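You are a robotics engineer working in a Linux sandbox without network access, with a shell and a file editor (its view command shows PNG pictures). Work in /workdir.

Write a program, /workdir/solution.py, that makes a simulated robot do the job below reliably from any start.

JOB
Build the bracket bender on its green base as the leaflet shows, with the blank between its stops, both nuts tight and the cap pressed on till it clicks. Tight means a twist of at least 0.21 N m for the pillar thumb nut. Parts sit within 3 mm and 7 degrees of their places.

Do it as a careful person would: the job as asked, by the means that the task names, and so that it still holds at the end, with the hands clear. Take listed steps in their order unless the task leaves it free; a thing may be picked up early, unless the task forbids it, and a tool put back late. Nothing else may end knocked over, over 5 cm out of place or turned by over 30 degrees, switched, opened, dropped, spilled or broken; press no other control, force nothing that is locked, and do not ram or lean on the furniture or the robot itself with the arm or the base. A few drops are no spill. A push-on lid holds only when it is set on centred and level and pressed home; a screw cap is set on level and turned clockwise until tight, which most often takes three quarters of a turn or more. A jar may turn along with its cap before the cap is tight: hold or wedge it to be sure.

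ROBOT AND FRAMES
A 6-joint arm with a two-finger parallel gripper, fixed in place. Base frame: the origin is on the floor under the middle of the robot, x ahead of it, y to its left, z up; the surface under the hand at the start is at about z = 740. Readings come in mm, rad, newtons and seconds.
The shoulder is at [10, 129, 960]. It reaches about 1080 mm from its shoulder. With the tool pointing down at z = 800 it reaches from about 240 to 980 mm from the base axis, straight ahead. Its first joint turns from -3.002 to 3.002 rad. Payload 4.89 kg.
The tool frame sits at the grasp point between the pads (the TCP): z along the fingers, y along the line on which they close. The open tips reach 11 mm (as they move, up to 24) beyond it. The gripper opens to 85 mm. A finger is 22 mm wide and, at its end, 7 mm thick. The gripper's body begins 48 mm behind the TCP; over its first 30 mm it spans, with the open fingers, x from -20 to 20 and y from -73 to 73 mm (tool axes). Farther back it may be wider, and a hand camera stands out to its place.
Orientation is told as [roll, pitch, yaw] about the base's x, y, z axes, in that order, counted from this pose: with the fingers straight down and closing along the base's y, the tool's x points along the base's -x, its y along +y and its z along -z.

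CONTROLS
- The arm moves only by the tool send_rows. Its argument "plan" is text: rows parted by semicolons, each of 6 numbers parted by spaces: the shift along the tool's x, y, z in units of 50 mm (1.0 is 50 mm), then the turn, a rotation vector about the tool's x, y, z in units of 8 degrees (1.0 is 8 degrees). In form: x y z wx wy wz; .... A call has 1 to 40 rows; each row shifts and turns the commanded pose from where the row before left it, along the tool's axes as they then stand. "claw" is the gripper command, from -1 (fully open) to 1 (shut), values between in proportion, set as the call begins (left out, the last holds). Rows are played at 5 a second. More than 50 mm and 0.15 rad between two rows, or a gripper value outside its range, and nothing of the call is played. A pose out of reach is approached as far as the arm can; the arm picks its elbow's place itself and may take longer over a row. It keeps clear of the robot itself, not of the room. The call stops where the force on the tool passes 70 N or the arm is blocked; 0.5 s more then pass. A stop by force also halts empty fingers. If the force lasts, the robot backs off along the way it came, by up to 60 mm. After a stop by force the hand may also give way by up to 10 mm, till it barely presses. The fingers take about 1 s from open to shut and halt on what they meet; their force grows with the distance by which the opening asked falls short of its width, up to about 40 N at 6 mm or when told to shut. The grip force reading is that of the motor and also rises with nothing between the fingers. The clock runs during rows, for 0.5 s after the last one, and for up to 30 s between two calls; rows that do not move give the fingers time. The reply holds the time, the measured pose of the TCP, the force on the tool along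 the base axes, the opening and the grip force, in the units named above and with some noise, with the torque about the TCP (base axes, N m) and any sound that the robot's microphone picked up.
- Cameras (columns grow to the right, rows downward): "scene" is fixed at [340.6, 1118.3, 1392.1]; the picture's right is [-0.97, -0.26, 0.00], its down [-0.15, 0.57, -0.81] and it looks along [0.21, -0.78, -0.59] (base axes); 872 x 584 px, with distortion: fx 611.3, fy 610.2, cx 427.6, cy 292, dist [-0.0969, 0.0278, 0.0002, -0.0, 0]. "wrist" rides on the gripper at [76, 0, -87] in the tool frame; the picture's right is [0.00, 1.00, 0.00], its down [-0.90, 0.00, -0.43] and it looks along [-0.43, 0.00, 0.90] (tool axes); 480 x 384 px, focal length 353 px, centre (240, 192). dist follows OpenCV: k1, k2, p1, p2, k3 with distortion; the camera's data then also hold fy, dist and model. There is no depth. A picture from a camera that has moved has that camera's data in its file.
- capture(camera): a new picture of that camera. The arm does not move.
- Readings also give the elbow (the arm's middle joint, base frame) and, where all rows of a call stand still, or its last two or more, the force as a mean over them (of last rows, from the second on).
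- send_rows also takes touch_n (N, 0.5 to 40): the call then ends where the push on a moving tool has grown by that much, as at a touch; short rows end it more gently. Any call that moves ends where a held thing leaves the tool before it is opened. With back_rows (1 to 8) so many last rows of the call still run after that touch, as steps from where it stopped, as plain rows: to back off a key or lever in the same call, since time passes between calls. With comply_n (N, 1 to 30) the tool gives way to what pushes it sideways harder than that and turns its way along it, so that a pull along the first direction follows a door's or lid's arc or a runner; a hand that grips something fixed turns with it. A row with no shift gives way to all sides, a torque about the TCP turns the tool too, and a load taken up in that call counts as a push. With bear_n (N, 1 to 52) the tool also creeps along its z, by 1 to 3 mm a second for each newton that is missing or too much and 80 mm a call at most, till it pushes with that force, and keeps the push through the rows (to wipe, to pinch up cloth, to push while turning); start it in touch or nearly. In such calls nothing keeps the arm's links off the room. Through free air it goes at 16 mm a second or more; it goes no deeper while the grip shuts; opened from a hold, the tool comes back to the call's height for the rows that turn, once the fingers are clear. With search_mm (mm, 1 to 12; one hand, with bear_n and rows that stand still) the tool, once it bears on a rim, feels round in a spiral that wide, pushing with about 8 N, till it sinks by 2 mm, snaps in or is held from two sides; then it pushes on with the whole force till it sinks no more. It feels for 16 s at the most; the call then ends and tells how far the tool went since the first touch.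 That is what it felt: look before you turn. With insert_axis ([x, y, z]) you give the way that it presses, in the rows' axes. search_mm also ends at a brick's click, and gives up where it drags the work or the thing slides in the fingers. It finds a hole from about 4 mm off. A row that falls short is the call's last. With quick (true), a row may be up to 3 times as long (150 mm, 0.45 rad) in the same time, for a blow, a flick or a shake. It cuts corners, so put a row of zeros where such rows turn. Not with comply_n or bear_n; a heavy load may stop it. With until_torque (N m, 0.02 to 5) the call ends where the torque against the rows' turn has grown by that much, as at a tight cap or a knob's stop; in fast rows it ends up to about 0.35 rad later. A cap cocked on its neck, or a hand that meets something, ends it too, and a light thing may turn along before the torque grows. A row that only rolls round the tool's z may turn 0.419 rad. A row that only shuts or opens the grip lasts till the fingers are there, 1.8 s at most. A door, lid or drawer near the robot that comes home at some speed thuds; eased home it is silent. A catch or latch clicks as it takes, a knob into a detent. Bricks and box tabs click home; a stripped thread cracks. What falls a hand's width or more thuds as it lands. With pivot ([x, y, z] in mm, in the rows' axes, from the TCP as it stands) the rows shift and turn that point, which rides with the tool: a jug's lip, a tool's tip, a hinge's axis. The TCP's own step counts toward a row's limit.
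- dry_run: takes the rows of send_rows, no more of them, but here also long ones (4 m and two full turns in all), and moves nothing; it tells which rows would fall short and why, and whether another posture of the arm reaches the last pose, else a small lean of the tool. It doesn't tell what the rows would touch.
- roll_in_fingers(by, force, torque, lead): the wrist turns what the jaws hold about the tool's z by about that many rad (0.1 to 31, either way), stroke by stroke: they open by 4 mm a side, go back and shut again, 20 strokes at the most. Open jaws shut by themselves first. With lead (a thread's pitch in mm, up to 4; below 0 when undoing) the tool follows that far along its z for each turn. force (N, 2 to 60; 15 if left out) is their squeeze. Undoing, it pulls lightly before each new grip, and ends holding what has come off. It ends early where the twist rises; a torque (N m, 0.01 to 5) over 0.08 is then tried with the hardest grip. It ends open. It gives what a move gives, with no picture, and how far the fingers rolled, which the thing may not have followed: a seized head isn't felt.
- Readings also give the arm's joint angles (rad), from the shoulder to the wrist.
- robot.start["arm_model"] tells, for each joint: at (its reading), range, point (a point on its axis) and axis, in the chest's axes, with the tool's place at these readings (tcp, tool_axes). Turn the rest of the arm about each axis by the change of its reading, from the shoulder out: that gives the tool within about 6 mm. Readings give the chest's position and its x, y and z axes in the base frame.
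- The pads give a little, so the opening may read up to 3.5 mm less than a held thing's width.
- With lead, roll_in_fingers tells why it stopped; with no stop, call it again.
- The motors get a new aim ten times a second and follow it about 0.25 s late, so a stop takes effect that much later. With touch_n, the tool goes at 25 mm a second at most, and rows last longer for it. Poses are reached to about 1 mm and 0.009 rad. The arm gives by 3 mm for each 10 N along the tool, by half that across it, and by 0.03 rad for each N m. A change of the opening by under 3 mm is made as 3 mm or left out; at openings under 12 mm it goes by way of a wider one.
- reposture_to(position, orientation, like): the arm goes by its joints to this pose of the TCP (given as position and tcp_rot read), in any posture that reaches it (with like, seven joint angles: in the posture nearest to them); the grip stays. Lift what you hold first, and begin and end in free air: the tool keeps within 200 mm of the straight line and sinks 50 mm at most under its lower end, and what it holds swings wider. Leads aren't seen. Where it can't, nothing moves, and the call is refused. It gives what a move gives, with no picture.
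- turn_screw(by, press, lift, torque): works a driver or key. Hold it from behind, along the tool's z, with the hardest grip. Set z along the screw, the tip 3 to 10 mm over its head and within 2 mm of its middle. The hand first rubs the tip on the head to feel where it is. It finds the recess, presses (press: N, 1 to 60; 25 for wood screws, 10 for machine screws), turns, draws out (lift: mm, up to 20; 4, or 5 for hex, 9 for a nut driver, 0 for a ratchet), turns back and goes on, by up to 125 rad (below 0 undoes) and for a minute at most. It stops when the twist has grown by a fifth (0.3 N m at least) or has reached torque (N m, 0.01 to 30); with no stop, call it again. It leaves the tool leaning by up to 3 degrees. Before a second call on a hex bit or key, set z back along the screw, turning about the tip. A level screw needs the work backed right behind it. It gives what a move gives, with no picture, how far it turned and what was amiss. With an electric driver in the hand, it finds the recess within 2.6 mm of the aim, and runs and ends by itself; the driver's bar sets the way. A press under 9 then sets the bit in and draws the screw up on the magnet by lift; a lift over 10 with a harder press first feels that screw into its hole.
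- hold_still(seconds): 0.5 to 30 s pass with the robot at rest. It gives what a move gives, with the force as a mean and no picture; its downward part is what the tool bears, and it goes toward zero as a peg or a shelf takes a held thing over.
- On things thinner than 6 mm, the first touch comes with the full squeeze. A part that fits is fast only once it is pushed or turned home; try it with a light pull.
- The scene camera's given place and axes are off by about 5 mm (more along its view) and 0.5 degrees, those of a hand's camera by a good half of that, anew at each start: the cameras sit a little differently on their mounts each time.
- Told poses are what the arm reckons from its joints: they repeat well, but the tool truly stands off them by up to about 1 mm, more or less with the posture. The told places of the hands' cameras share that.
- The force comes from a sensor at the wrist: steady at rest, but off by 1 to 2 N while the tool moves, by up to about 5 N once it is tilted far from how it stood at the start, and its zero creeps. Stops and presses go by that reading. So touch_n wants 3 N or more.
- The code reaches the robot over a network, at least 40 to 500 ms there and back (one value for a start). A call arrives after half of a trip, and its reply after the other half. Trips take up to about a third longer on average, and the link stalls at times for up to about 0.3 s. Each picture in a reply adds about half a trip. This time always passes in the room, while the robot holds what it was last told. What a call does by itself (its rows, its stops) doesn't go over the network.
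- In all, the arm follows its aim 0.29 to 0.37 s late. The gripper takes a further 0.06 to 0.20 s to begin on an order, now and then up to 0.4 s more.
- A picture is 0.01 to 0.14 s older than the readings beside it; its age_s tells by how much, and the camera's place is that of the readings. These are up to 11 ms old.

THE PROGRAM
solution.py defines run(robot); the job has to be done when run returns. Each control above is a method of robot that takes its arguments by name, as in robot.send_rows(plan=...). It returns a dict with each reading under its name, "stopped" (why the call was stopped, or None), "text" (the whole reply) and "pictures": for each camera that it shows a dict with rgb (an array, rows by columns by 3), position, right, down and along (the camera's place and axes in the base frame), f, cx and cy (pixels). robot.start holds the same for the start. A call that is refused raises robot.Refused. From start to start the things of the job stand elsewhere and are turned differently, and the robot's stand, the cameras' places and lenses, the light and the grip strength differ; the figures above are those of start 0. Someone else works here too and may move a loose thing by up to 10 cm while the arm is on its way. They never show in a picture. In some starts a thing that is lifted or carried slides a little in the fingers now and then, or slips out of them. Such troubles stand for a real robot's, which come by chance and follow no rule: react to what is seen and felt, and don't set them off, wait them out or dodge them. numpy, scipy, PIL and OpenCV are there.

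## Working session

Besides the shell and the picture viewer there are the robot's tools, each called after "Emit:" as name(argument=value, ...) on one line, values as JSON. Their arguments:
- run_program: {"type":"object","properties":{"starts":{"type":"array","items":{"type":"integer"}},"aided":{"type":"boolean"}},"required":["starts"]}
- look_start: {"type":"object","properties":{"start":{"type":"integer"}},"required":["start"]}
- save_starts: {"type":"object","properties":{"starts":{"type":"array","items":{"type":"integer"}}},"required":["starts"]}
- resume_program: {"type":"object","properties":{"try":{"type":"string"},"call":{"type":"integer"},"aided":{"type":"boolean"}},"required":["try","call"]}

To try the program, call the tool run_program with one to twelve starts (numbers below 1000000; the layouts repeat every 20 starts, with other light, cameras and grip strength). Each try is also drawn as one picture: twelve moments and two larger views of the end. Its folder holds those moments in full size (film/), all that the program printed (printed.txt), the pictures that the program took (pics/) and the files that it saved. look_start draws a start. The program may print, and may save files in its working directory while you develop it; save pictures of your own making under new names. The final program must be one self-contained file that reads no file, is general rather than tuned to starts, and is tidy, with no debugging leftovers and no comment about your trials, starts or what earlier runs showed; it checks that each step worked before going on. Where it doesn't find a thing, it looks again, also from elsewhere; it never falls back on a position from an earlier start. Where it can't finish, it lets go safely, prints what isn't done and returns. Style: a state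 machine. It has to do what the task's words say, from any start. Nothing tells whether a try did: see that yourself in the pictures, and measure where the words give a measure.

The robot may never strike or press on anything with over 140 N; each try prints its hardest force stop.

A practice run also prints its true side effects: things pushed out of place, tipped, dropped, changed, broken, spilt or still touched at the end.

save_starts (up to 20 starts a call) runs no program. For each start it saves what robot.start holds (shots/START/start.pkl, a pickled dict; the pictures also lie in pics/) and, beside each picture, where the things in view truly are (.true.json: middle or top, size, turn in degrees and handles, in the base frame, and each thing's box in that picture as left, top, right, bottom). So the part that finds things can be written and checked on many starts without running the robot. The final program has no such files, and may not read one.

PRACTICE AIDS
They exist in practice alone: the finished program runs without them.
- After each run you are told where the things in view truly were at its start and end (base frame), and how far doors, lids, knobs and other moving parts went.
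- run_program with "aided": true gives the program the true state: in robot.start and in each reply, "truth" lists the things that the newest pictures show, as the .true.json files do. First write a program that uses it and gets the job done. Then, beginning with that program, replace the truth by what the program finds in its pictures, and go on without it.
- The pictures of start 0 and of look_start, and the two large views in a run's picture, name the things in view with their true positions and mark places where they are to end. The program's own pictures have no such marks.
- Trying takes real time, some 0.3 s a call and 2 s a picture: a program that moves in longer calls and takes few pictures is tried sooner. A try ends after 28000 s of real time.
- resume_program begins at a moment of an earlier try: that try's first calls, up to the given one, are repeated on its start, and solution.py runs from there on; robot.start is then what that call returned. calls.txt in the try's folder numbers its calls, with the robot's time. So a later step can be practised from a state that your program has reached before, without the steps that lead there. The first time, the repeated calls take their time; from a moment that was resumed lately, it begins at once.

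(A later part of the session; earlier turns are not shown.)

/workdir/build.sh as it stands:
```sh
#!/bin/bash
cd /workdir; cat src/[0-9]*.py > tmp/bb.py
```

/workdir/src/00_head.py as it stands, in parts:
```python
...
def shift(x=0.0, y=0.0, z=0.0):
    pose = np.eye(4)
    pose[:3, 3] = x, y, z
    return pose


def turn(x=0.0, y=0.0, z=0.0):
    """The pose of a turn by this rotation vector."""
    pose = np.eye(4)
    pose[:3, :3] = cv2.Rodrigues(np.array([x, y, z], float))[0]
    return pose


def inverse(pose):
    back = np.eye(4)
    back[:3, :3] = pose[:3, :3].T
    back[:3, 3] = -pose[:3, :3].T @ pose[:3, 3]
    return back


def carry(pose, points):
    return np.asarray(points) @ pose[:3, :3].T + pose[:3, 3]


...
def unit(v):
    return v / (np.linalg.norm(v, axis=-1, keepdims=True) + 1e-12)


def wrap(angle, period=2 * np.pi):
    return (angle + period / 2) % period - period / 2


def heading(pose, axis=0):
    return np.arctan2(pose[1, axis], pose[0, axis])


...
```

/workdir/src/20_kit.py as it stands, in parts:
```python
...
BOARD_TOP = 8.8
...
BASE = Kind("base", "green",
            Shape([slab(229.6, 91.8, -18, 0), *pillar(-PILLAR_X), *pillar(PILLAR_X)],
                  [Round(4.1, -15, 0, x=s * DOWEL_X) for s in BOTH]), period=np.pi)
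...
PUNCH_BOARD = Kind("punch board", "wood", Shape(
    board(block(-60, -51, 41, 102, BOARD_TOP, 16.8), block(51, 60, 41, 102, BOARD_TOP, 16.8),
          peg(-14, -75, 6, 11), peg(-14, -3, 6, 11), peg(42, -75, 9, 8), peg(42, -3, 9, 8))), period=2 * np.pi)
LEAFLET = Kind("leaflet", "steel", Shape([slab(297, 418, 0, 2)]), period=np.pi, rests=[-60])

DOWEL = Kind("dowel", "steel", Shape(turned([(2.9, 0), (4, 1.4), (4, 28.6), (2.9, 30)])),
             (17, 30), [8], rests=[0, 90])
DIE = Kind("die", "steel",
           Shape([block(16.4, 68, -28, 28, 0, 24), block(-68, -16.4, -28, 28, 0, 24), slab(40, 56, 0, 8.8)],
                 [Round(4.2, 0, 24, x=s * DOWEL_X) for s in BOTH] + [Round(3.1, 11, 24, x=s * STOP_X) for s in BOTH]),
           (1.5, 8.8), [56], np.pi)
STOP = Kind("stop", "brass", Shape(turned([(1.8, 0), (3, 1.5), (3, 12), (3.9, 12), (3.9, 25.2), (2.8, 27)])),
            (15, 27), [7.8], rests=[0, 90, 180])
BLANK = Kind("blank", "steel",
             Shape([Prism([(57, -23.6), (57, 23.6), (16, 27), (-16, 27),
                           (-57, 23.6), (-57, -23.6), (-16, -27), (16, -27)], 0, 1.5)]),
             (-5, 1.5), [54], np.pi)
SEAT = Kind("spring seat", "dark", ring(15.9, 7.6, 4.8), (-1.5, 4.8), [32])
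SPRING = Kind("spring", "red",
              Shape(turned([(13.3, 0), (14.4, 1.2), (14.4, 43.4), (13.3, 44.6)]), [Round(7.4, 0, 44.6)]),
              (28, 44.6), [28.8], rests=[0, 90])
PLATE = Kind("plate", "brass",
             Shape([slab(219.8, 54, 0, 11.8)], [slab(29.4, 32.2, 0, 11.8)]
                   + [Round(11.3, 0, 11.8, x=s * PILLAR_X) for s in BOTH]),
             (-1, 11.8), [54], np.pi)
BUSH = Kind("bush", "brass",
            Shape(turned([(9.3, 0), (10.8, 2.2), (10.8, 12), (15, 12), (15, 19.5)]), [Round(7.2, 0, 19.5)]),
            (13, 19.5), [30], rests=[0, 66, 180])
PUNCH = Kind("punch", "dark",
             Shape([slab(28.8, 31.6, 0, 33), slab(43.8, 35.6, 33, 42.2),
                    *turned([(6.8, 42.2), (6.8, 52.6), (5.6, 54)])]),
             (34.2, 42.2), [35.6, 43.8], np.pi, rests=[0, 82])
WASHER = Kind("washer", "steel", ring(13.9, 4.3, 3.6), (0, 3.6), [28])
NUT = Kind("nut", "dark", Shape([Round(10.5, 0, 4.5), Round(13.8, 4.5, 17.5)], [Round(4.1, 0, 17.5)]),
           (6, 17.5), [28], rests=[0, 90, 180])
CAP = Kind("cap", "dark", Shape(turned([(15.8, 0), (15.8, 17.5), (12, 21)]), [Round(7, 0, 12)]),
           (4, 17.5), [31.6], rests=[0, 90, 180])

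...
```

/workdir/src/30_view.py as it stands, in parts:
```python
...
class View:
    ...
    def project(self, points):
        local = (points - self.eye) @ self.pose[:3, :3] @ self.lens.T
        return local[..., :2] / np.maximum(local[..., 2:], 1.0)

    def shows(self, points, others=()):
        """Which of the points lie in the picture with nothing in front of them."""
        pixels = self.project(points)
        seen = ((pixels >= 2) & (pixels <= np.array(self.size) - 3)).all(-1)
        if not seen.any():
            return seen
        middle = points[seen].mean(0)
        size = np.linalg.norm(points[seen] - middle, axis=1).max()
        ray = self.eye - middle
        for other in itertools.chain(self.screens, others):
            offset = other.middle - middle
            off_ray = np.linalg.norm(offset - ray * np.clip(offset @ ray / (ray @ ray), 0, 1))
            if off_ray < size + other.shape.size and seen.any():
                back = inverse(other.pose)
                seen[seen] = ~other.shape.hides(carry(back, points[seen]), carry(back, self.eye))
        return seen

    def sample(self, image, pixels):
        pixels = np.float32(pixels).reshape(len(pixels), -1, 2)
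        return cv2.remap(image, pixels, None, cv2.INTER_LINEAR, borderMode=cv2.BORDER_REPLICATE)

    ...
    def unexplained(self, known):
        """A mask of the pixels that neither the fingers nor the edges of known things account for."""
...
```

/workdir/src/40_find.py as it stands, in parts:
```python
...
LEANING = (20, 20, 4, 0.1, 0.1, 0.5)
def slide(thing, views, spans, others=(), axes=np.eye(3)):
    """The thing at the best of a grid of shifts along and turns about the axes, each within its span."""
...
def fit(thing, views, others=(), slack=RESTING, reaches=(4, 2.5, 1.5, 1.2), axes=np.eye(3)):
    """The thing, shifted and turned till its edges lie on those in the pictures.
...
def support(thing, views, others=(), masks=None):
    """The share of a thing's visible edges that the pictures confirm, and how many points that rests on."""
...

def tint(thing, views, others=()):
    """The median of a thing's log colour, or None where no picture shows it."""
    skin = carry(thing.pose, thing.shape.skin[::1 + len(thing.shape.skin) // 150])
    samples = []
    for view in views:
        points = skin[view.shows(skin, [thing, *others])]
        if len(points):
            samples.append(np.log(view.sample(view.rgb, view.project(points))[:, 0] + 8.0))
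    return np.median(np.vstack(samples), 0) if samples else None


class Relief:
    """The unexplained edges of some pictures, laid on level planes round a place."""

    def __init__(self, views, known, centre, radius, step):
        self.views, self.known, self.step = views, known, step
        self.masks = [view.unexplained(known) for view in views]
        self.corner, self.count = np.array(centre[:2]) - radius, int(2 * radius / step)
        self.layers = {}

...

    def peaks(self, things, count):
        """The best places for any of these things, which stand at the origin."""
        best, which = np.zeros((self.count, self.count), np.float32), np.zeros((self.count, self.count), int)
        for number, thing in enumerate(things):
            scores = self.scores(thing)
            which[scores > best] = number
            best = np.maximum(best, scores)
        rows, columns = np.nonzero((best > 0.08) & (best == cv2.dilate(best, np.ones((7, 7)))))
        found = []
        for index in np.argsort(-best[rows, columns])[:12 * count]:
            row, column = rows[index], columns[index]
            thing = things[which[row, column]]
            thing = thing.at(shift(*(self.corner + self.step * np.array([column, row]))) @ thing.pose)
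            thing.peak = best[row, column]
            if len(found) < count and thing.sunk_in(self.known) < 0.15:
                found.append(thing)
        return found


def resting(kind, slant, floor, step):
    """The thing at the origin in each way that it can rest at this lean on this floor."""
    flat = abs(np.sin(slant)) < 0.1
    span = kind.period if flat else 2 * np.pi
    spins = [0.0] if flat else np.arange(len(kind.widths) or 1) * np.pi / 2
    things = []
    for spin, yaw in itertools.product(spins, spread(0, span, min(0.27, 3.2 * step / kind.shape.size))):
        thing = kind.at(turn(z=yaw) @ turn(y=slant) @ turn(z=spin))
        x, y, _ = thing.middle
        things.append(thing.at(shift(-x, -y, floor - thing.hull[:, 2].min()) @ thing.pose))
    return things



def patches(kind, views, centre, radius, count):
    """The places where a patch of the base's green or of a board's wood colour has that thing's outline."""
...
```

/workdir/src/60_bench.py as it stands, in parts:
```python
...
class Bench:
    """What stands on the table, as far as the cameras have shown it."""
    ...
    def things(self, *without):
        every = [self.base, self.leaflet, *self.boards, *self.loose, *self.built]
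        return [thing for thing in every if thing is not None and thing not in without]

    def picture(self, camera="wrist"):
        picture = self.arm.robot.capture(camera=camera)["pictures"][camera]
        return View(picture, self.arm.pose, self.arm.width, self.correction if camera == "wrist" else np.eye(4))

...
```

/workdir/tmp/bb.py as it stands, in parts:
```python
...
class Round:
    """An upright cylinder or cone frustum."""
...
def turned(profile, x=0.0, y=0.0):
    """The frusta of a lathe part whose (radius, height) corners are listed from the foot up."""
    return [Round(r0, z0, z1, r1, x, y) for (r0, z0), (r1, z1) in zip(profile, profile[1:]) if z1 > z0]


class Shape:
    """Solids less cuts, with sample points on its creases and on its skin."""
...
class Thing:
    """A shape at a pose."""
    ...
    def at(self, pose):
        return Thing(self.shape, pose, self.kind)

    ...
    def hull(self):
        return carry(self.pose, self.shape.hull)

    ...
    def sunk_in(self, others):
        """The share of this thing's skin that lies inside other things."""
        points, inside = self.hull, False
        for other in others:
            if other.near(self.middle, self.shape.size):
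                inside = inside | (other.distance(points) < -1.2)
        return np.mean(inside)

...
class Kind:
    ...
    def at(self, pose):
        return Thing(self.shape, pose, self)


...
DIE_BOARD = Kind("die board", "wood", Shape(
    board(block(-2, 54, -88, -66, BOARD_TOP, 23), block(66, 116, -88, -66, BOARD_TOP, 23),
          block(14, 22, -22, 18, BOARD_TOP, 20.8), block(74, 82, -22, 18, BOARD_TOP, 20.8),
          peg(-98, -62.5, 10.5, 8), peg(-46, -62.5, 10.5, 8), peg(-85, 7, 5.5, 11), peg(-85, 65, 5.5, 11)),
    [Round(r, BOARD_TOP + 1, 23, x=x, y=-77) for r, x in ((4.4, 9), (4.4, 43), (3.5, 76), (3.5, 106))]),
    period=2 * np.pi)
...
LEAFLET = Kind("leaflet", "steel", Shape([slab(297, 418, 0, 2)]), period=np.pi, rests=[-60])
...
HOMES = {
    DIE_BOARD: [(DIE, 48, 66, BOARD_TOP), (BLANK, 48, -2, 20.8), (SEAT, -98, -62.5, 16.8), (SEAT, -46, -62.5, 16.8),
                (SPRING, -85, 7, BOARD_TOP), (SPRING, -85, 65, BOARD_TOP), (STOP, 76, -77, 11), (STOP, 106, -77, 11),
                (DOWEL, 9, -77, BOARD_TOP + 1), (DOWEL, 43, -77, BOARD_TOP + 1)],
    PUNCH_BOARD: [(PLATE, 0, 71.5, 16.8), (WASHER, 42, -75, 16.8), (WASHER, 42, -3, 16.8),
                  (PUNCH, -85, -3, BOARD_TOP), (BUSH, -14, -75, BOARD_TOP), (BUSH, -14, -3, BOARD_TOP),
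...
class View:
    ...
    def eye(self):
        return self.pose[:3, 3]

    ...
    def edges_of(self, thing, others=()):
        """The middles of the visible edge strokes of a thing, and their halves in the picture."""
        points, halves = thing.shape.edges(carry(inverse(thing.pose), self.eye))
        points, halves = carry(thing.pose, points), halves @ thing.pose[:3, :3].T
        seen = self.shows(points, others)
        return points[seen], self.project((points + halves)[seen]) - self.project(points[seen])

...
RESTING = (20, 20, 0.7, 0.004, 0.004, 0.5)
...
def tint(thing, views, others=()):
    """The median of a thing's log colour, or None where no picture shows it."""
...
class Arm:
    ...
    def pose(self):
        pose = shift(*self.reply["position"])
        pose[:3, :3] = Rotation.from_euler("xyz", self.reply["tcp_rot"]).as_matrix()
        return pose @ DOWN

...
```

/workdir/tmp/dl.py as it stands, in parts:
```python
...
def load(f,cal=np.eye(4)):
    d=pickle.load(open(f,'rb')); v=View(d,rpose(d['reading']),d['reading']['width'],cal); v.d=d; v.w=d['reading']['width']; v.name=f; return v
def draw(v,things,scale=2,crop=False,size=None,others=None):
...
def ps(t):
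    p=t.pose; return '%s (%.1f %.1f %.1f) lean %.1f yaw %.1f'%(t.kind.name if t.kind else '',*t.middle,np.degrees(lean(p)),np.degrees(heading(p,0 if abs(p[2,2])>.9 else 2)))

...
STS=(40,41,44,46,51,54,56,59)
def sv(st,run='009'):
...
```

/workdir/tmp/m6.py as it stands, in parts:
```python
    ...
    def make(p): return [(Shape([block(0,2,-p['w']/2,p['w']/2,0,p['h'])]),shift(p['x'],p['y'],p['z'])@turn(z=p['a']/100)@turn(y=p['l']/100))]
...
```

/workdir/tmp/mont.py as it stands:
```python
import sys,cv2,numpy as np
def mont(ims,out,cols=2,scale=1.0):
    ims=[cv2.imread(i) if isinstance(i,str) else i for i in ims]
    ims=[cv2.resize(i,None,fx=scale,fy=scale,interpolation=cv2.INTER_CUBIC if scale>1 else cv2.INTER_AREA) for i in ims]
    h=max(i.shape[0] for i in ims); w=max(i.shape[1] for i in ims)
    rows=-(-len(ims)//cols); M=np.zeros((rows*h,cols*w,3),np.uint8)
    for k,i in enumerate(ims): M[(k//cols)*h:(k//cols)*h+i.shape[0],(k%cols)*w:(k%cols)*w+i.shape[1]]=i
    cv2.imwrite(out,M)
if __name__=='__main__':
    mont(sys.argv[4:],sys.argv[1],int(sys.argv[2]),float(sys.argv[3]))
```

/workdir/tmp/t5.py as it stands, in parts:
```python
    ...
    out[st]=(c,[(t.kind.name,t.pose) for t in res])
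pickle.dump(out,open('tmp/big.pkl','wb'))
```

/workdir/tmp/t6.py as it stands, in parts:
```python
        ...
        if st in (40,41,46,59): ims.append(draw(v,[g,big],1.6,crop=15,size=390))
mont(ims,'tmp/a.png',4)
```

```bash
cd /workdir; python3 - <<'E'
s=open('src/40_find.py').read()
s+='''
def best_board(seed, view, kinds):
    """The board that a patch of wood most likely is, judged by its own edges and by those of its largest part."""
    tried = []
    for kind, quarter in itertools.product(kinds, range(4)):
        guess = kind.at(seed.pose @ turn(z=quarter * np.pi / 2))
        guess = fit(slide(guess, [view], (20, 20, 0, 0, 0, 0.08)), [view], reaches=(3, 2, 1.5))
        part = HOMES[kind][0][0].at(guess.pose @ shift(*HOMES[kind][0][1:]))
        tried.append((support(guess, [view], [part])[0] + 0.7 * support(part, [view], [guess])[0], guess))
    return max(tried, key=lambda pair: pair[0])

'''
open('src/40_find.py','w').write(s)
E
./build.sh; cat > tmp/t7.py <<'E'
from dl import *
out={}; ims=[]
for st in STS:
    V,base,d=sv(st); tz=base.pose[2,3]-18; B=[]
    for k,(v,P) in enumerate(zip(V['boards'],d['boards'])):
        seed=patches(DIE_BOARD,[v],P[:3,3],260,1)[0]; seed.pose[2,3]=tz
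        g=best_board(seed,v,HOMES)[1]; B.append(fit(g,V['parts%d'%k],slack=(5,5,1.5,.004,.004,.05),reaches=(2.5,1.5,1.2)))
    t0=time.time(); vs=V['leaflet']+V['boards']+V['base']
    back=unit(B[0].pose[:3,1]+B[1].pose[:3,1]); a=np.arctan2(back[1],back[0])
    R=Relief(vs,[base,*B],base.middle+230*back,400,3.5)
    H=[t for t in resting(LEAFLET,LEAFLET.rests[0],tz+2,3.5) if abs(wrap(heading(t.pose)-a))<.3]
    pk=R.peaks(H,4); t1=time.time()
    fs=[fit(slide(p,vs,(14,14,0,0,0,.04)),vs,slack=(20,20,3,.02,.02,.2)) for p in pk]
    sc=[support(f,vs)[0] for f in fs]; L=fs[int(np.argmax(sc))]
    print(st,tz.round(1),[round(b.pose[2,3],1) for b in B],len(H),np.round([p.peak for p in pk],2),np.round(sc,2),ps(L),carry(inverse(shift(*base.middle)@turn(z=a)),L.middle),'%.1f %.1f'%(t1-t0,time.time()-t1))
    out[st]=[(t.kind.name,t.pose) for t in (*B,L)]
    ims.append(draw(V['leaflet'][0],[L],.8))
pickle.dump(out,open('tmp/big.pkl','wb')); mont(ims,'tmp/a.png',4)
E
python3 tmp/t7.py
```

```text
40 740.5 [np.float64(740.0), np.float64(740.6)] 14 [0.33 0.23 0.21 0.21] [0.62 0.48 0.47 0.49] leaflet (827.3 311.1 873.1) lean 62.0 yaw 178.3 [225.77 -22.5   78.58] 0.2 0.1
41 740.1 [np.float64(739.3), np.float64(739.2)] 13 [0.31 0.25 0.24 0.23] [0.54 0.31 0.52 0.3 ] leaflet (884.1 -173.1 872.8) lean 61.9 yaw 179.2 [234.71   7.21  78.7 ] 0.2 0.1
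44 740.0 [np.float64(739.8), np.float64(739.7)] 14 [0.35 0.26 0.22 0.22] [0.66 0.57 0.56 0.46] leaflet (714.1 580.3 873.1) lean 61.6 yaw -136.1 [223.8  -46.96  79.09] 0.2 0.1
46 740.4 [np.float64(740.0), np.float64(740.0)] 13 [0.34 0.24 0.21 0.21] [0.65 0.5  0.26 0.47] leaflet (834.4 226.6 872.9) lean 61.6 yaw 179.8 [239.83  -7.28  78.52] 0.2 0.1
51 740.4 [np.float64(740.0), np.float64(740.5)] 13 [0.36 0.23 0.2  0.2 ] [0.57 0.48 0.43 0.3 ] leaflet (828.1 305.4 871.4) lean 61.9 yaw -178.5 [218.97 -46.93  76.97] 0.2 0.1
54 740.4 [np.float64(740.3), np.float64(740.3)] 14 [0.3  0.24 0.22 0.22] [0.7  0.55 0.54 0.67] leaflet (856.0 346.4 873.9) lean 61.9 yaw -179.7 [206.7   21.4   79.53] 0.2 0.1
56 739.8 [np.float64(738.5), np.float64(740.3)] 14 [0.32 0.22 0.22 0.21] [0.59 0.46 0.48 0.26] leaflet (821.5 397.0 870.5) lean 61.0 yaw 175.6 [222.03  18.04  76.69] 0.2 0.1
59 740.1 [np.float64(739.8), np.float64(740.3)] 14 [0.32 0.23 0.22 0.21] [0.66 0.62 0.41 0.49] leaflet (891.8 346.6 871.8) lean 61.1 yaw -179.4 [233.48  93.04  77.7 ] 0.2 0.1
```

```bash
cd /workdir; sed -i 's/rests=\[-60\]/rests=[-62]/' src/20_kit.py; ./build.sh; cat >> tmp/dl.py <<'E'
KN={k.name:k for k in (BASE,DIE_BOARD,PUNCH_BOARD,LEAFLET,DOWEL,DIE,STOP,BLANK,SEAT,SPRING,PLATE,BUSH,PUNCH,WASHER,NUT,CAP)}
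E
cat > tmp/t8.py <<'E'
from dl import *
big=pickle.load(open('tmp/big.pkl','rb'))
f3=lambda c:'(%.1f %.2f %.2f)'%(c[1],c[0]-c[1],c[2]-c[1]) if c is not None else 'None'
for st in map(int,sys.argv[1:]):
    V,base,d=sv(st); tz=base.pose[2,3]-18; known=[base]+[KN[n].at(p) for n,p in big[st]]
    for k in (0,1):
        B=known[1+k]; vs=V['parts%d'%k]; missing=[]; t0=time.time(); line=[]
        for kind,*h in HOMES[B.kind]:
            g=kind.at(B.pose@shift(*h)); g=fit(g,vs,known,reaches=(3,2,1.5,1.2)); s=support(g,vs,known)[0]
            line.append('%s %.2f%s'%(kind.name[:6],s,f3(tint(g,vs,known))))
            if s>.5: known.append(g)
            else: missing.append(kind)
        print(st,'; '.join(line),'%.1f'%(time.time()-t0))
        R=Relief(vs,known,B.middle,235,1.0)
        for kind in dict.fromkeys(missing):
            t0=time.time(); c=[]
            for sl in kind.rests:
                for p in R.peaks([t for fl in (tz,tz+8.8) for t in resting(kind,sl,fl,1.0)],4):
                    g=fit(p,vs,known,slack=RESTING,reaches=(3,2,1.5,1.2)); s,n=support(g,vs,known,R.masks); c.append((s,n,p.peak,g))
            c.sort(key=lambda x:-x[0])
            print('   ',kind.name,'x%d'%missing.count(kind),'%.1fs'%(time.time()-t0))
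            for s,n,pk,g in c[:missing.count(kind)+2]: print('        %.2f n%d pk%.2f'%(s,n,pk),ps(g),f3(tint(g,vs,known)))
E
python3 tmp/t8.py 40 56
```

```text
40 die 0.52(4.9 0.15 -0.28); blank 0.86(5.2 0.07 -0.12); spring 0.80(4.9 0.05 0.00); spring 0.81(4.9 0.01 -0.01); spring 0.13(5.3 0.18 -0.32); spring 0.16(5.1 0.26 -0.31); stop 0.68(4.9 0.31 -0.86); stop 0.30(5.0 0.30 -0.40); dowel 0.19(5.1 0.29 -0.43); dowel 0.19(5.0 0.30 -0.43) 0.3
    spring x2 1.2s
        0.72 n333 pk0.49 spring (616.4 719.9 771.6) lean 0.1 yaw 0.1 (4.6 0.72 -0.17)
        0.71 n253 pk0.47 spring (688.9 688.6 771.5) lean 0.1 yaw -0.2 (4.4 0.89 -0.31)
        0.42 n210 pk0.32 spring (695.4 689.6 763.8) lean 0.0 yaw -0.2 (4.3 0.95 -0.23)
        0.28 n276 pk0.37 spring (613.8 468.0 755.0) lean 90.0 yaw 87.5 (4.9 0.17 -0.11)
    stop x1 0.5s
        0.56 n144 pk0.21 stop (552.8 551.4 763.7) lean 0.0 yaw -0.1 (4.9 0.18 -0.27)
        0.41 n79 pk0.16 stop (532.2 443.2 753.9) lean 0.0 yaw 0.0 (4.9 0.13 -0.54)
        0.39 n172 pk0.16 stop (552.3 550.7 762.6) lean 180.0 yaw 180.0 (4.9 0.20 -0.29)
    dowel x2 0.4s
        0.57 n138 pk0.24 dowel (552.6 551.1 764.2) lean 0.1 yaw 0.4 (5.0 0.19 -0.27)
        0.50 n108 pk0.37 dowel (596.4 459.2 744.5) lean 90.0 yaw 89.3 (4.9 0.05 -0.11)
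        0.42 n143 pk0.32 dowel (602.5 458.1 743.4) lean 90.0 yaw 78.3 (4.8 0.03 -0.06)
        0.38 n187 pk0.32 dowel (616.8 720.3 753.2) lean 90.0 yaw 124.8 (4.5 0.69 -0.31)
40 plate 0.77(4.9 0.31 -1.30); washer 0.76(5.2 0.05 -0.10); washer 0.75(5.2 0.06 -0.10); punch 0.13(5.1 0.20 -0.32); bush 0.22(5.1 0.22 -0.38); bush 0.65(5.2 0.22 -0.99); nut 0.78(4.6 0.00 -0.01); nut 0.77(4.6 0.00 -0.02); cap 0.10(5.2 0.20 -0.34) 0.2
    punch x1 2.6s
        0.64 n317 pk0.36 punch (586.7 172.8 775.8) lean 0.1 yaw 83.1 (4.7 0.02 -0.02)
        0.37 n364 pk0.21 punch (587.1 180.2 768.8) lean 82.0 yaw 83.4 (4.6 0.03 -0.06)
        0.25 n520 pk0.22 punch (584.9 162.5 769.7) lean 82.0 yaw -98.5 (4.8 0.09 -0.23)
    bush x1 0.7s
        0.68 n349 pk0.60 bush (541.4 87.2 758.8) lean 0.0 yaw -0.1 (5.2 0.22 -0.93)
        0.46 n102 pk0.40 bush (512.1 159.5 759.0) lean 0.0 yaw 0.1 (4.4 0.04 -0.09)
        0.40 n124 pk0.33 bush (515.4 158.7 762.2) lean 66.0 yaw 161.3 (4.5 0.04 -0.10)
    cap x1 0.6s
        0.41 n375 pk0.51 cap (540.9 87.2 759.5) lean 179.9 yaw -179.5 (5.1 0.23 -0.75)
        0.41 n103 pk0.39 cap (514.4 161.8 759.8) lean 0.0 yaw -0.1 (4.5 0.03 -0.07)
        0.36 n245 pk0.27 cap (592.5 157.8 765.5) lean 90.0 yaw -95.9 (4.8 0.22 -0.33)
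56 die 0.49(5.0 0.10 -0.18); blank 0.61(5.2 0.06 -0.12); spring 0.54(5.0 -0.02 0.06); spring 0.60(5.0 -0.02 0.03); spring 0.07(5.4 0.09 -0.21); spring 0.17(5.2 0.16 -0.22); stop 0.62(4.9 0.30 -0.69); stop 0.28(5.2 0.25 -0.33); dowel 0.24(5.2 0.24 -0.34); dowel 0.26(5.1 0.23 -0.30) 0.2
    die x1 1.0s
        0.48 n1117 pk0.26 die (665.6 604.0 759.9) lean 0.4 yaw 90.6 (5.0 0.10 -0.18)
        0.38 n884 pk0.22 die (671.1 602.9 753.4) lean 0.1 yaw 89.5 (5.1 0.08 -0.09)
        0.29 n860 pk0.19 die (672.3 598.7 753.3) lean 0.1 yaw 90.6 (5.1 0.02 0.03)
    spring x2 0.8s
        0.50 n460 pk0.51 spring (658.7 707.2 771.8) lean 0.2 yaw -0.9 (4.4 0.87 -0.06)
        0.39 n442 pk0.37 spring (691.6 820.4 753.7) lean 89.9 yaw 95.2 (4.6 0.61 -0.04)
        0.38 n418 pk0.33 spring (683.9 817.0 762.8) lean 89.9 yaw 95.9 (4.6 0.64 -0.04)
        0.35 n358 pk0.33 spring (677.5 817.8 762.7) lean 90.0 yaw 107.8 (4.6 0.63 -0.05)
    stop x1 0.4s
        0.53 n157 pk0.24 stop (562.1 519.1 753.7) lean 0.0 yaw 0.0 (4.9 0.02 -0.04)
        0.51 n163 pk0.25 stop (562.4 525.1 752.5) lean 90.0 yaw 87.0 (4.8 0.14 -0.57)
        0.44 n196 pk0.17 stop (561.9 519.5 762.5) lean 179.9 yaw -179.9 (4.9 0.05 -0.02)
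    dowel x2 0.4s
        0.62 n162 pk0.29 dowel (561.5 519.2 754.6) lean 0.0 yaw 0.0 (4.8 -0.00 -0.04)
        0.48 n102 pk0.40 dowel (552.6 536.2 752.5) lean 90.0 yaw 174.7 (4.9 0.20 -0.50)
        0.43 n225 pk0.18 dowel (674.2 709.0 763.8) lean 0.0 yaw 0.0 (4.3 0.75 -0.15)
        0.41 n314 pk0.22 dowel (618.0 677.2 764.2) lean 0.1 yaw -0.3 (5.1 0.14 -0.21)
56 plate 0.60(4.9 0.25 -1.13); washer 0.50(5.3 -0.01 -0.01); washer 0.47(5.2 0.01 -0.01); punch 0.50(4.5 0.05 0.08); bush 0.18(5.3 0.13 -0.25); bush 0.47(5.2 0.19 -0.80); nut 0.66(4.7 -0.06 0.09); nut 0.53(4.7 -0.06 0.09); cap 0.05(5.4 0.11 -0.22) 0.2
    washer x2 0.1s
        0.58 n88 pk0.34 washer (529.5 55.6 751.1) lean 0.0 yaw 0.0 (5.3 0.01 -0.01)
        0.41 n259 pk0.36 washer (598.6 117.1 750.8) lean 0.0 yaw 0.0 (5.0 0.19 -0.72)
        0.41 n104 pk0.40 washer (468.1 2.0 741.8) lean 0.0 yaw 0.0 (4.8 0.19 -0.75)
        0.37 n98 pk0.30 washer (500.8 263.1 750.5) lean 0.0 yaw 0.0 (4.4 -0.04 0.05)
    punch x1 2.1s
        0.55 n502 pk0.45 punch (597.9 187.1 775.2) lean 0.1 yaw 90.7 (4.5 0.05 0.09)
        0.32 n503 pk0.24 punch (596.6 196.1 769.1) lean 82.0 yaw 92.8 (4.7 0.00 0.03)
        0.29 n753 pk0.22 punch (598.9 152.2 768.7) lean 82.1 yaw 88.9 (4.9 0.17 -0.22)
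    bush x2 0.6s
        0.69 n155 pk0.51 bush (467.5 4.7 752.4) lean 66.1 yaw -171.8 (4.8 0.17 -0.65)
        0.48 n363 pk0.50 bush (596.7 115.8 758.4) lean 0.0 yaw -0.0 (5.2 0.16 -0.83)
        0.46 n127 pk0.29 bush (501.8 263.7 761.7) lean 66.0 yaw -107.1 (4.3 -0.01 0.06)
        0.39 n111 pk0.33 bush (500.6 257.6 758.3) lean 0.0 yaw -0.0 (4.3 -0.01 0.03)
    cap x1 0.5s
        0.45 n132 pk0.34 cap (526.4 57.2 750.0) lean 180.0 yaw 180.0 (5.2 0.06 -0.14)
        0.44 n122 pk0.36 cap (503.2 261.0 750.2) lean 0.0 yaw 0.1 (4.6 -0.02 0.06)
        0.41 n303 pk0.40 cap (599.2 58.7 750.1) lean 0.0 yaw 0.0 (5.1 0.08 -0.08)
```

```bash
cd /workdir; cat > tmp/t9.py <<'E'
from dl import *
for st in STS:
    V,base,d=sv(st); print(st,end=' ')
    for v in V['cal']+V['base']:
        g=fit(base,[v],slack=(5,5,.01,.0001,.0001,.05)); print('(%.1f %.1f %.2f° s%.2f)'%(*(g.pose-base.pose)[:2,3],np.degrees(wrap(heading(g.pose)-heading(base.pose))),support(g,[v])[0]),end=' ')
    print()
big=pickle.load(open('tmp/big.pkl','rb')); ims=[]
for st,k,t in ((40,1,CAP.at(shift(514.4,161.8,749))),(46,0,None),(59,0,None)):
    V,base,d=sv(st); known=[KN[n].at(p) for n,p in big[st]]
    if t is None: t=CAP.at(known[k].pose@shift(-85,-75,8.8)) if known[k].kind is PUNCH_BOARD else CAP.at(known[1-k].pose@shift(-85,-75,8.8)); k=k if known[k].kind is PUNCH_BOARD else 1-k
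    t=fit(t,V['parts%d'%k]); print(ps(t),support(t,V['parts%d'%k]))
    for v in V['parts%d'%k]+V['cal'][:1]:
        if len(v.edges_of(t)[0])>30: ims.append(draw(v,[t],6,crop=6,size=250))
mont(ims[:10],'tmp/a.png',5)
E
python3 tmp/t9.py
```

```text
40 (0.1 0.2 -0.05° s0.64) (-0.2 0.4 -0.07° s0.63) (-0.2 -0.1 0.13° s0.64) (-0.1 -0.0 0.06° s0.66) (0.0 0.3 -0.08° s0.65) (0.0 -0.1 -0.02° s0.61) (-0.2 0.1 0.03° s0.62) (-0.0 -0.5 0.01° s0.63) 
41 (-0.1 -0.2 -0.03° s0.73) (0.3 -0.1 0.04° s0.74) (0.1 -0.1 0.06° s0.73) (0.2 -0.2 0.05° s0.72) (-0.0 -0.0 0.02° s0.69) (-0.1 -0.0 0.01° s0.72) (-0.1 0.0 -0.01° s0.73) (0.3 0.1 0.05° s0.73) 
44 (-0.0 0.0 -0.01° s0.73) (-0.1 0.1 0.06° s0.71) (-0.1 0.2 -0.08° s0.70) (0.1 -0.2 -0.03° s0.75) (-0.2 -0.1 -0.00° s0.70) (0.2 0.1 -0.05° s0.73) (-0.0 -0.2 -0.04° s0.77) (-0.2 -0.1 -0.01° s0.78) 
46 (0.1 0.2 0.03° s0.71) (0.1 -0.1 0.01° s0.76) (0.1 -0.1 0.03° s0.73) (-0.0 -0.3 0.03° s0.76) (-0.3 -0.0 -0.05° s0.70) (-0.1 0.0 0.02° s0.71) (0.1 0.0 0.03° s0.74) (-0.1 0.1 0.03° s0.74) 
51 (-0.2 -0.3 0.02° s0.65) (0.0 0.1 0.15° s0.69) (-0.5 -0.3 0.29° s0.71) (-0.4 -0.5 0.10° s0.70) (0.0 -0.1 0.09° s0.75) (0.1 -0.3 0.15° s0.73) (-0.2 -0.2 0.12° s0.73) (0.2 -0.0 0.14° s0.74) 
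54 (-0.1 0.1 -0.00° s0.72) (-0.1 0.0 0.00° s0.78) (-0.4 0.2 0.04° s0.72) (-0.4 -0.0 0.02° s0.79) (-0.3 0.1 0.08° s0.77) (-0.3 -0.2 0.07° s0.71) (-0.1 0.0 0.02° s0.78) (0.6 -0.0 0.01° s0.78) 
56 (0.1 -0.1 0.03° s0.71) (-0.4 0.3 -0.01° s0.64) (-0.2 -0.1 -0.19° s0.55) (0.1 0.0 -0.06° s0.71) (-0.3 -0.6 0.17° s0.65) (0.2 -0.2 -0.02° s0.65) (0.2 0.1 0.02° s0.70) (-0.2 1.1 0.00° s0.71) 
59 (0.3 0.1 0.06° s0.74) (-0.0 -0.2 -0.04° s0.70) (0.3 0.1 -0.07° s0.67) (0.2 0.1 -0.04° s0.74) (0.1 0.2 0.03° s0.72) (0.1 0.1 -0.10° s0.75) (-0.1 -0.1 0.02° s0.74) (-0.6 -0.5 -0.06° s0.74) 
cap (515.0 161.5 759.4) lean 0.0 yaw -0.0 (np.float64(0.4296621206037886), 125)
cap (525.3 35.2 758.7) lean 0.3 yaw -89.9 (np.float64(0.1219186732589649), 215)
cap (574.6 135.6 758.0) lean 0.1 yaw -90.3 (np.float64(0.33568134050878123), 188)
```

View /workdir/tmp/a.png

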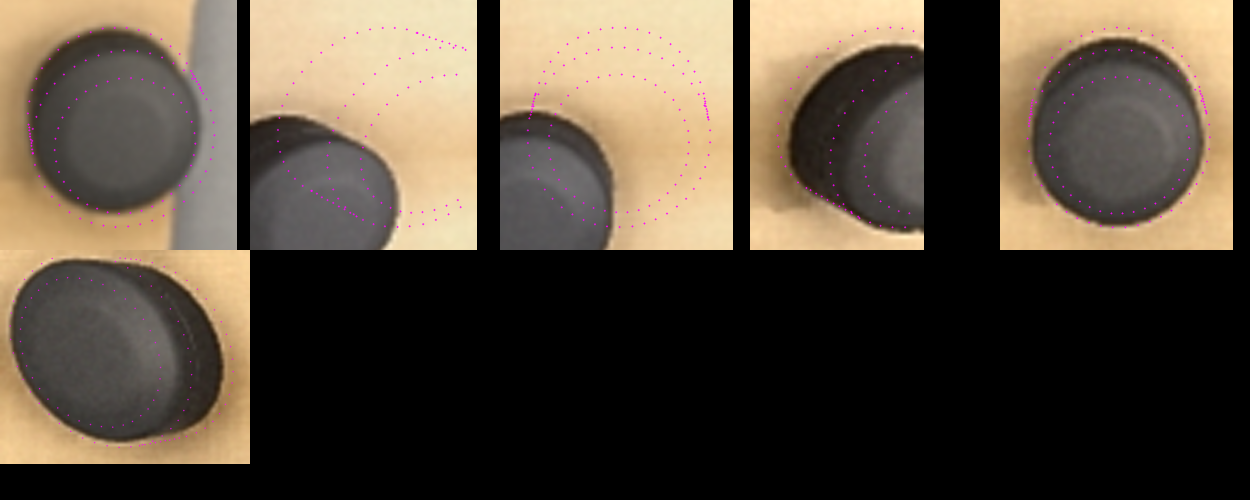

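```bash
cd /workdir; cat > tmp/m8.py <<'E'
from dl import *
from scipy.optimize import minimize
big=pickle.load(open('tmp/big.pkl','rb'))
def inst(kind,seed=None):
    out=[]
    for st in (41,44,46,51,54,59):
        V,base,d=sv(st); known=[KN[n].at(p) for n,p in big[st]]
        for k in (0,1):
            vs=V['parts%d'%k]+V['boards'][k:k+1]
            for kk,*h in HOMES[known[k].kind]:
                if kk is kind:
                    g=fit(kind.at(known[k].pose@shift(*h)),vs,known)
                    if support(g,vs)[0]>.3: out.append((g,vs,known)); break
    return out
def opt(kind,make,x0,I=None):
    I=I or inst(kind); x=np.array(x0,float)
    for rnd in range(3):
        sh=make(*x); I=[(fit(Thing(sh,g.pose),vs,kn,slack=(20,20,.2,.002,.002,.5),reaches=(2,1.5,1.2)),vs,kn) for g,vs,kn in I]
        def f(x):
            sh=make(*x); return np.mean([support(Thing(sh,g.pose),vs)[0] for g,vs,kn in I])
        for i in range(len(x)):
            ds=np.array([-1,-.5,0,.5,1])*(1,.5,.25)[rnd]; sc=[f(x+d*np.eye(len(x))[i]) for d in ds]; x[i]+=ds[int(np.argmax(sc))]
    print(kind.name,len(I),x,'%.2f'%f(x),'was %.2f'%np.mean([support(fit(kind.at(g.pose),vs),vs)[0] for g,vs,kn in I])); return I,make(*x)
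if __name__=='__main__':
    I,sh=opt(CAP,lambda r,h,r2,h2:Shape(turned([(r,0),(r,h),(r2,h2)])),[15,16,9.5,19])
    ims=[draw(v,[Thing(sh,g.pose)],6,crop=6,size=250) for g,vs,kn in I for v in vs if len(v.edges_of(g)[0])>50][:5]
    I,sh=opt(NUT,lambda r0,h0,r,h,b:Shape([Round(r0,0,h0),Round(r,h0,h)],[Round(b,0,h)]),[10.5,4.5,13.8,17.5,4.1])
    ims+=[draw(v,[Thing(sh,g.pose)],6,crop=6,size=250) for g,vs,kn in I for v in vs if len(v.edges_of(g)[0])>50][:5]
    opt(SEAT,ring,[15.9,7.6,4.8]); opt(WASHER,ring,[13.9,4.3,3.6])
    opt(BUSH,lambda r,h0,R,h,b:Shape(turned([(r-1.5,0),(r,2.2),(r,h0),(R,h0),(R,h)]),[Round(b,0,h)]),[10.8,12,15,19.5,7.2])
    mont(ims,'tmp/a.png',5)
E
time python3 tmp/m8.py
```

```text
cap 2 [14.5  17.62  7.75 17.25] 0.69 was 0.38
nut 6 [10.62  4.75 13.8  17.38  3.97] 0.80 was 0.79
spring seat 6 [15.9   7.72  4.8 ] 0.80 was 0.80
washer 6 [13.78  4.55  3.48] 0.75 was 0.75
bush 6 [10.43 13.5  14.75 19.62  7.08] 0.67 was 0.65
real	0m7.131s
user	0m7.197s
sys	0m0.096s
```

View /workdir/tmp/a.png

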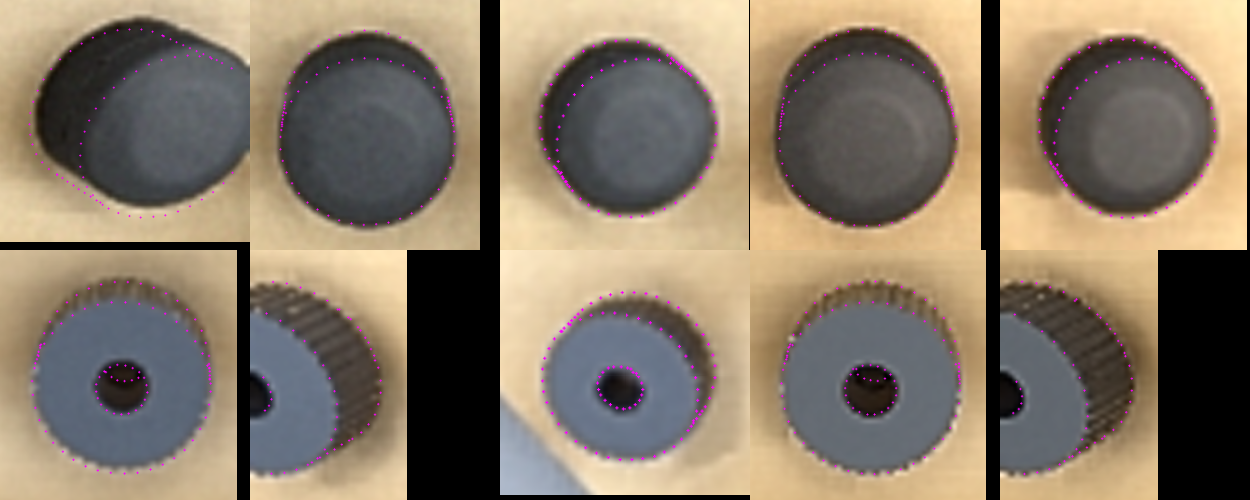

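```bash
cd /workdir; python3 - <<'E'
s=open('src/20_kit.py').read()
s=s.replace("[(15.8, 0), (15.8, 17.5), (12, 21)]","[(14.8, 0), (14.8, 17), (9, 20.5)]").replace("(4, 17.5), [31.6]","(4, 17), [29.6]")
open('src/20_kit.py','w').write(s)
s=open('src/40_find.py').read()
a=s.index('def tint'); b=s.index('class Relief')
s=s[:a]+'''def has_colour(thing, views, others=()):
    """Whether the pictures show the thing's own colour where it is thought to be."""
    skin = carry(thing.pose, thing.shape.skin[::1 + len(thing.shape.skin) // 100])
    samples = []
    for view in views:
        points = skin[view.shows(skin, [thing, *others])]
        if len(points):
            samples.append(np.log(view.sample(view.rgb, view.project(points))[:, 0] + 8.0))
    if not samples:
        return False
    samples = np.vstack(samples)
    red, _, blue = np.median(samples - samples[:, 1:2], 0)
    if red > 0.45 or -blue - 1.5 * red > 0.16 and red > 0:
        return thing.kind.colour == ("red" if red > 0.45 else "brass")
    return red > -0.2 and red - blue < {"steel": 0.6, "dark": 0.3}.get(thing.kind.colour, -9)


def verdict(thing, views, others, masks=None):
    """How well the pictures bear a part out, from 0 to 1."""
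    return support(thing, views, others, masks)[0] if has_colour(thing, views, others) else 0.0


'''+s[b:]
a=s.index('    def peaks'); b=s.index('def resting')
s=s[:a]+'''    def peaks(self, things):
        """The places that suit one of these things, which stand at the origin; the best first."""
        best, which = np.zeros((self.count, self.count), np.float32), np.zeros((self.count, self.count), int)
        for number, thing in enumerate(things):
            scores = self.scores(thing)
            which[scores > best] = number
            best = np.maximum(best, scores)
        rows, columns = np.nonzero((best > 0.1) & (best == cv2.dilate(best, np.ones((7, 7)))))
        for index in np.argsort(-best[rows, columns])[:25]:
            thing = things[which[rows[index], columns[index]]]
            yield thing.at(shift(*self.corner + self.step * np.array([columns[index], rows[index]])) @ thing.pose)


'''+s[b:]
s=s.replace("self.views, self.known, self.step = views, known, step","self.views, self.step = views, step")
open('src/40_find.py','w').write(s)
s=open('src/60_bench.py').read()
s+='''    def may_rest(self, part):
        """Whether a part could be there: on something, and not in anything."""
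        lowered = part.at(shift(z=-5) @ part.pose)
        return part.sunk_in(self.things()) < 0.12 and (lowered.hull[:, 2].min() < self.table
                                                        or lowered.sunk_in(self.things()) > 0)

    def search(self, missing, views, centre, radius, floors=(0, BOARD_TOP)):
        """Looks for parts of the missing kinds in these pictures; moves those found to the loose parts."""
        views = [view for view in views if view.covers(centre, radius)]
        for least in (0.55, 0.4):
            known, guesses = self.things(), []
            relief = Relief(views, known, centre, radius, 1.0) if missing else None
            for kind, floor in itertools.product(dict.fromkeys(missing), floors):
                for slant in kind.rests:
                    peaks = relief.peaks(resting(kind, slant, self.table + floor, 1.0))
                    likely = (part for part in peaks if self.may_rest(part) and has_colour(part, views))
                    guesses += [settle(part, views, known, relief.masks) for part in itertools.islice(likely, 3)]
            for score, part in sorted(guesses, key=lambda pair: -pair[0]):
                if score > least and part.kind in missing and self.may_rest(part):
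                    if verdict(part, views, self.things(), [view.unexplained(self.things()) for view in views]) > least:
                        part.score = score
                        self.loose.append(part)
                        missing.remove(part.kind)
            self.rejected = sorted(guesses, key=lambda pair: -pair[0])

'''
open('src/60_bench.py','w').write(s)
s=open('src/40_find.py').read()
s=s.replace('''class Relief:''','''def settle(part, views, others, masks=None):
    """A part fitted to the pictures, level or else leaning on something, with the verdict on it."""
    views, masks = zip(*[(view, masks and masks[number]) for number, view in enumerate(views)
                         if view.covers(part.middle, 0)] or [(views[0], masks and masks[0])])
    masks = None if masks[0] is None else masks
    level = fit(part, views, others, reaches=(3, 2, 1.5, 1.2))
    score = verdict(level, views, others, masks)
    if 0.25 < score < 0.6 and len(views) > 1:
        leaning = fit(level, views, others, LEANING, (3, 2, 1.5, 1.2))
        return max((score, level), (verdict(leaning, views, others, masks) - 0.06, leaning), key=lambda pair: pair[0])
    return score, level


class Relief:''')
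open('src/40_find.py','w').write(s)
s=open('src/30_view.py').read()
s=s.replace('''    def shows(self''','''    def covers(self, point, radius):
        """Whether some of the ground within this radius of a point may be in the picture."""
        margin = radius * self.lens[0, 0] / np.linalg.norm(point - self.eye)
        return (abs(self.project(point) - self.lens[:2, 2]) < self.lens[:2, 2] + 0.5 * margin).all()

    def shows(self''')
open('src/30_view.py','w').write(s)
E
./build.sh; cat > tmp/t10.py <<'E'
from dl import *
big=pickle.load(open('tmp/big.pkl','rb')); out={}
for st in map(int,sys.argv[1:]):
    V,base,d=sv(st); b=Bench(None); b.base=base; b.table=base.pose[2,3]-18; *b.boards,b.leaflet=[KN[n].at(p) for n,p in big[st]]
    allv=V['parts0']+V['parts1']+V['cal'][:3]; t0=time.time(); homes=[]; miss=[]
    for B in b.boards:
        m=[]
        for kind,*h in HOMES[B.kind]:
            s,g=settle(kind.at(B.pose@shift(*h)),allv,b.things())
            if s>.42: b.loose.append(g); homes.append(s)
            else: m.append(kind); homes.append(s)
        miss.append(m)
    n=len(b.loose); print(st,np.round(sorted(homes),2))
    for B,m in zip(b.boards,miss):
        b.search(m,allv,B.middle,240)
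        if m: print('  MISSING',[k.name for k in m],[(round(s,2),ps(g)) for s,g in b.rejected[:4]])
    for g in b.loose[n:]: print('    %.2f'%g.score,ps(g))
    print('  %.1fs'%(time.time()-t0)); out[st]=[(t.kind.name,t.pose) for t in b.loose]
pickle.dump(out,open('tmp/loose.pkl','wb'))
E
python3 tmp/t10.py 40 41 44 46 51 54 56 59
```

```text
40 [0.   0.   0.   0.   0.   0.   0.   0.   0.52 0.62 0.65 0.75 0.76 0.77 0.77 0.78 0.82 0.83 0.86]
    0.72 spring (616.5 719.9 771.4) lean 0.1 yaw 0.4
    0.71 spring (688.9 688.6 771.5) lean 0.1 yaw -0.2
    0.64 stop (536.6 449.7 744.2) lean 90.0 yaw -85.5
    0.61 dowel (552.6 551.2 764.1) lean 0.0 yaw 0.3
    0.53 dowel (596.4 459.0 744.0) lean 90.0 yaw 89.3
    0.86 cap (826.2 114.3 755.3) lean 90.0 yaw 117.1
    0.68 bush (541.4 87.2 758.8) lean 0.0 yaw -0.1
    0.61 punch (586.9 172.8 775.6) lean 0.1 yaw 83.3
  10.7s
41 [0.   0.   0.   0.24 0.29 0.56 0.58 0.59 0.59 0.62 0.63 0.65 0.68 0.69 0.69 0.69 0.73 0.73 0.75]
    0.62 bush (515.7 -568.7 752.8) lean 66.1 yaw -154.5
    0.52 cap (561.6 -370.7 759.9) lean 0.0 yaw -0.1
    0.74 spring (770.7 197.1 771.4) lean 0.1 yaw 0.6
    0.67 dowel (844.5 335.6 755.1) lean 0.0 yaw 0.0
    0.60 dowel (713.5 219.5 763.6) lean 0.0 yaw -0.2
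  7.2s
44 [0.   0.   0.   0.   0.   0.28 0.68 0.71 0.72 0.72 0.75 0.75 0.79 0.79 0.81 0.84 0.87 0.9  0.9 ]
    0.79 spring (250.1 828.8 754.8) lean 89.9 yaw 133.2
    0.75 spring (197.0 779.1 754.9) lean 89.9 yaw 142.1
    0.73 dowel (296.6 691.3 764.3) lean 0.0 yaw -0.0
    0.73 dowel (314.2 738.7 764.4) lean 0.1 yaw -0.8
    0.78 bush (629.8 251.3 758.9) lean 0.1 yaw 0.3
    0.42 cap (550.0 314.1 751.9) lean 4.6 yaw 0.1
  7.3s
46 [0.   0.   0.   0.   0.   0.   0.63 0.66 0.66 0.69 0.72 0.72 0.75 0.75 0.76 0.78 0.78 0.79 0.81]
  MISSING ['punch'] [(np.float64(0.32), 'punch (592.1 113.5 761.0) lean 82.1 yaw 1.7'), (np.float64(0.29), 'punch (558.4 138.9 776.2) lean 0.0 yaw 7.2'), (np.float64(0.28), 'punch (582.0 101.5 761.2) lean 81.9 yaw -83.6'), (np.float64(0.25), 'punch (572.0 105.1 767.1) lean 0.1 yaw 13.4')]
    0.78 spring (685.9 656.6 754.8) lean 89.9 yaw 81.6
    0.77 dowel (500.3 600.9 764.2) lean 0.0 yaw -0.0
    0.67 dowel (584.2 571.6 764.5) lean 0.1 yaw -0.5
    0.80 nut (536.5 -162.3 757.8) lean 0.0 yaw -0.0
    0.71 cap (538.8 18.7 760.4) lean 0.0 yaw 0.0
  11.2s
51 [0.   0.   0.   0.   0.27 0.28 0.46 0.47 0.49 0.49 0.49 0.51 0.52 0.53 0.54 0.64 0.65 0.65 0.68]
    0.85 spring (504.7 714.5 771.2) lean 0.2 yaw -0.3
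    0.63 spring (695.1 714.3 770.3) lean 0.2 yaw 0.5
    0.51 dowel (658.5 645.4 764.8) lean 0.1 yaw 0.5
    0.51 dowel (591.4 664.5 764.6) lean 0.1 yaw 0.5
    0.50 stop (545.2 472.3 744.5) lean 90.0 yaw -99.4
    0.55 punch (546.5 195.9 767.4) lean 0.0 yaw 79.4
  8.7s
54 [0.   0.   0.   0.27 0.36 0.64 0.67 0.68 0.72 0.72 0.72 0.74 0.75 0.82 0.83 0.83 0.84 0.86 0.88]
    0.71 dowel (647.3 638.2 764.5) lean 0.1 yaw 0.6
    0.60 spring (684.6 754.1 755.0) lean 89.7 yaw 102.3
    0.55 dowel (563.0 455.6 744.4) lean 90.0 yaw 89.0
    0.85 nut (555.2 -41.9 758.0) lean 0.0 yaw 0.0
    0.69 cap (572.0 159.0 760.4) lean 0.0 yaw -0.0
  6.5s
56 [0.   0.   0.   0.   0.   0.24 0.26 0.47 0.47 0.49 0.49 0.5  0.5  0.53 0.57 0.6  0.61 0.61 0.77]
  MISSING ['spring'] [(np.float64(0.54), 'stop (553.7 535.2 752.2) lean 90.0 yaw -5.3'), (np.float64(0.5), 'dowel (616.6 677.1 763.6) lean 0.0 yaw 0.0'), (np.float64(0.5), 'spring (658.7 707.2 771.8) lean 0.2 yaw -0.9'), (np.float64(0.48), 'dowel (552.7 536.1 752.2) lean 90.0 yaw -5.0')]
    0.57 dowel (561.4 519.2 754.7) lean 0.1 yaw -0.1
    0.54 stop (553.7 535.2 752.2) lean 90.0 yaw -5.3
    0.50 dowel (616.6 677.1 763.6) lean 0.0 yaw 0.0
    0.50 spring (658.7 707.2 771.8) lean 0.2 yaw -0.9
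    0.70 cap (503.1 262.3 753.9) lean 90.0 yaw 68.5
    0.70 bush (467.5 4.7 752.4) lean 66.1 yaw -171.8
  8.7s
59 [0.   0.   0.   0.   0.   0.43 0.46 0.53 0.61 0.61 0.63 0.63 0.63 0.65 0.65 0.66 0.66 0.67 0.83]
    0.67 punch (635.0 151.7 775.7) lean 0.2 yaw 164.9
    0.81 spring (633.8 720.6 772.9) lean 0.1 yaw 0.3
    0.65 dowel (503.5 721.3 755.1) lean 0.0 yaw 0.3
    0.63 dowel (673.5 656.4 764.4) lean 0.0 yaw 0.0
    0.51 spring (699.7 769.2 754.6) lean 90.0 yaw 100.4
  7.8s
```

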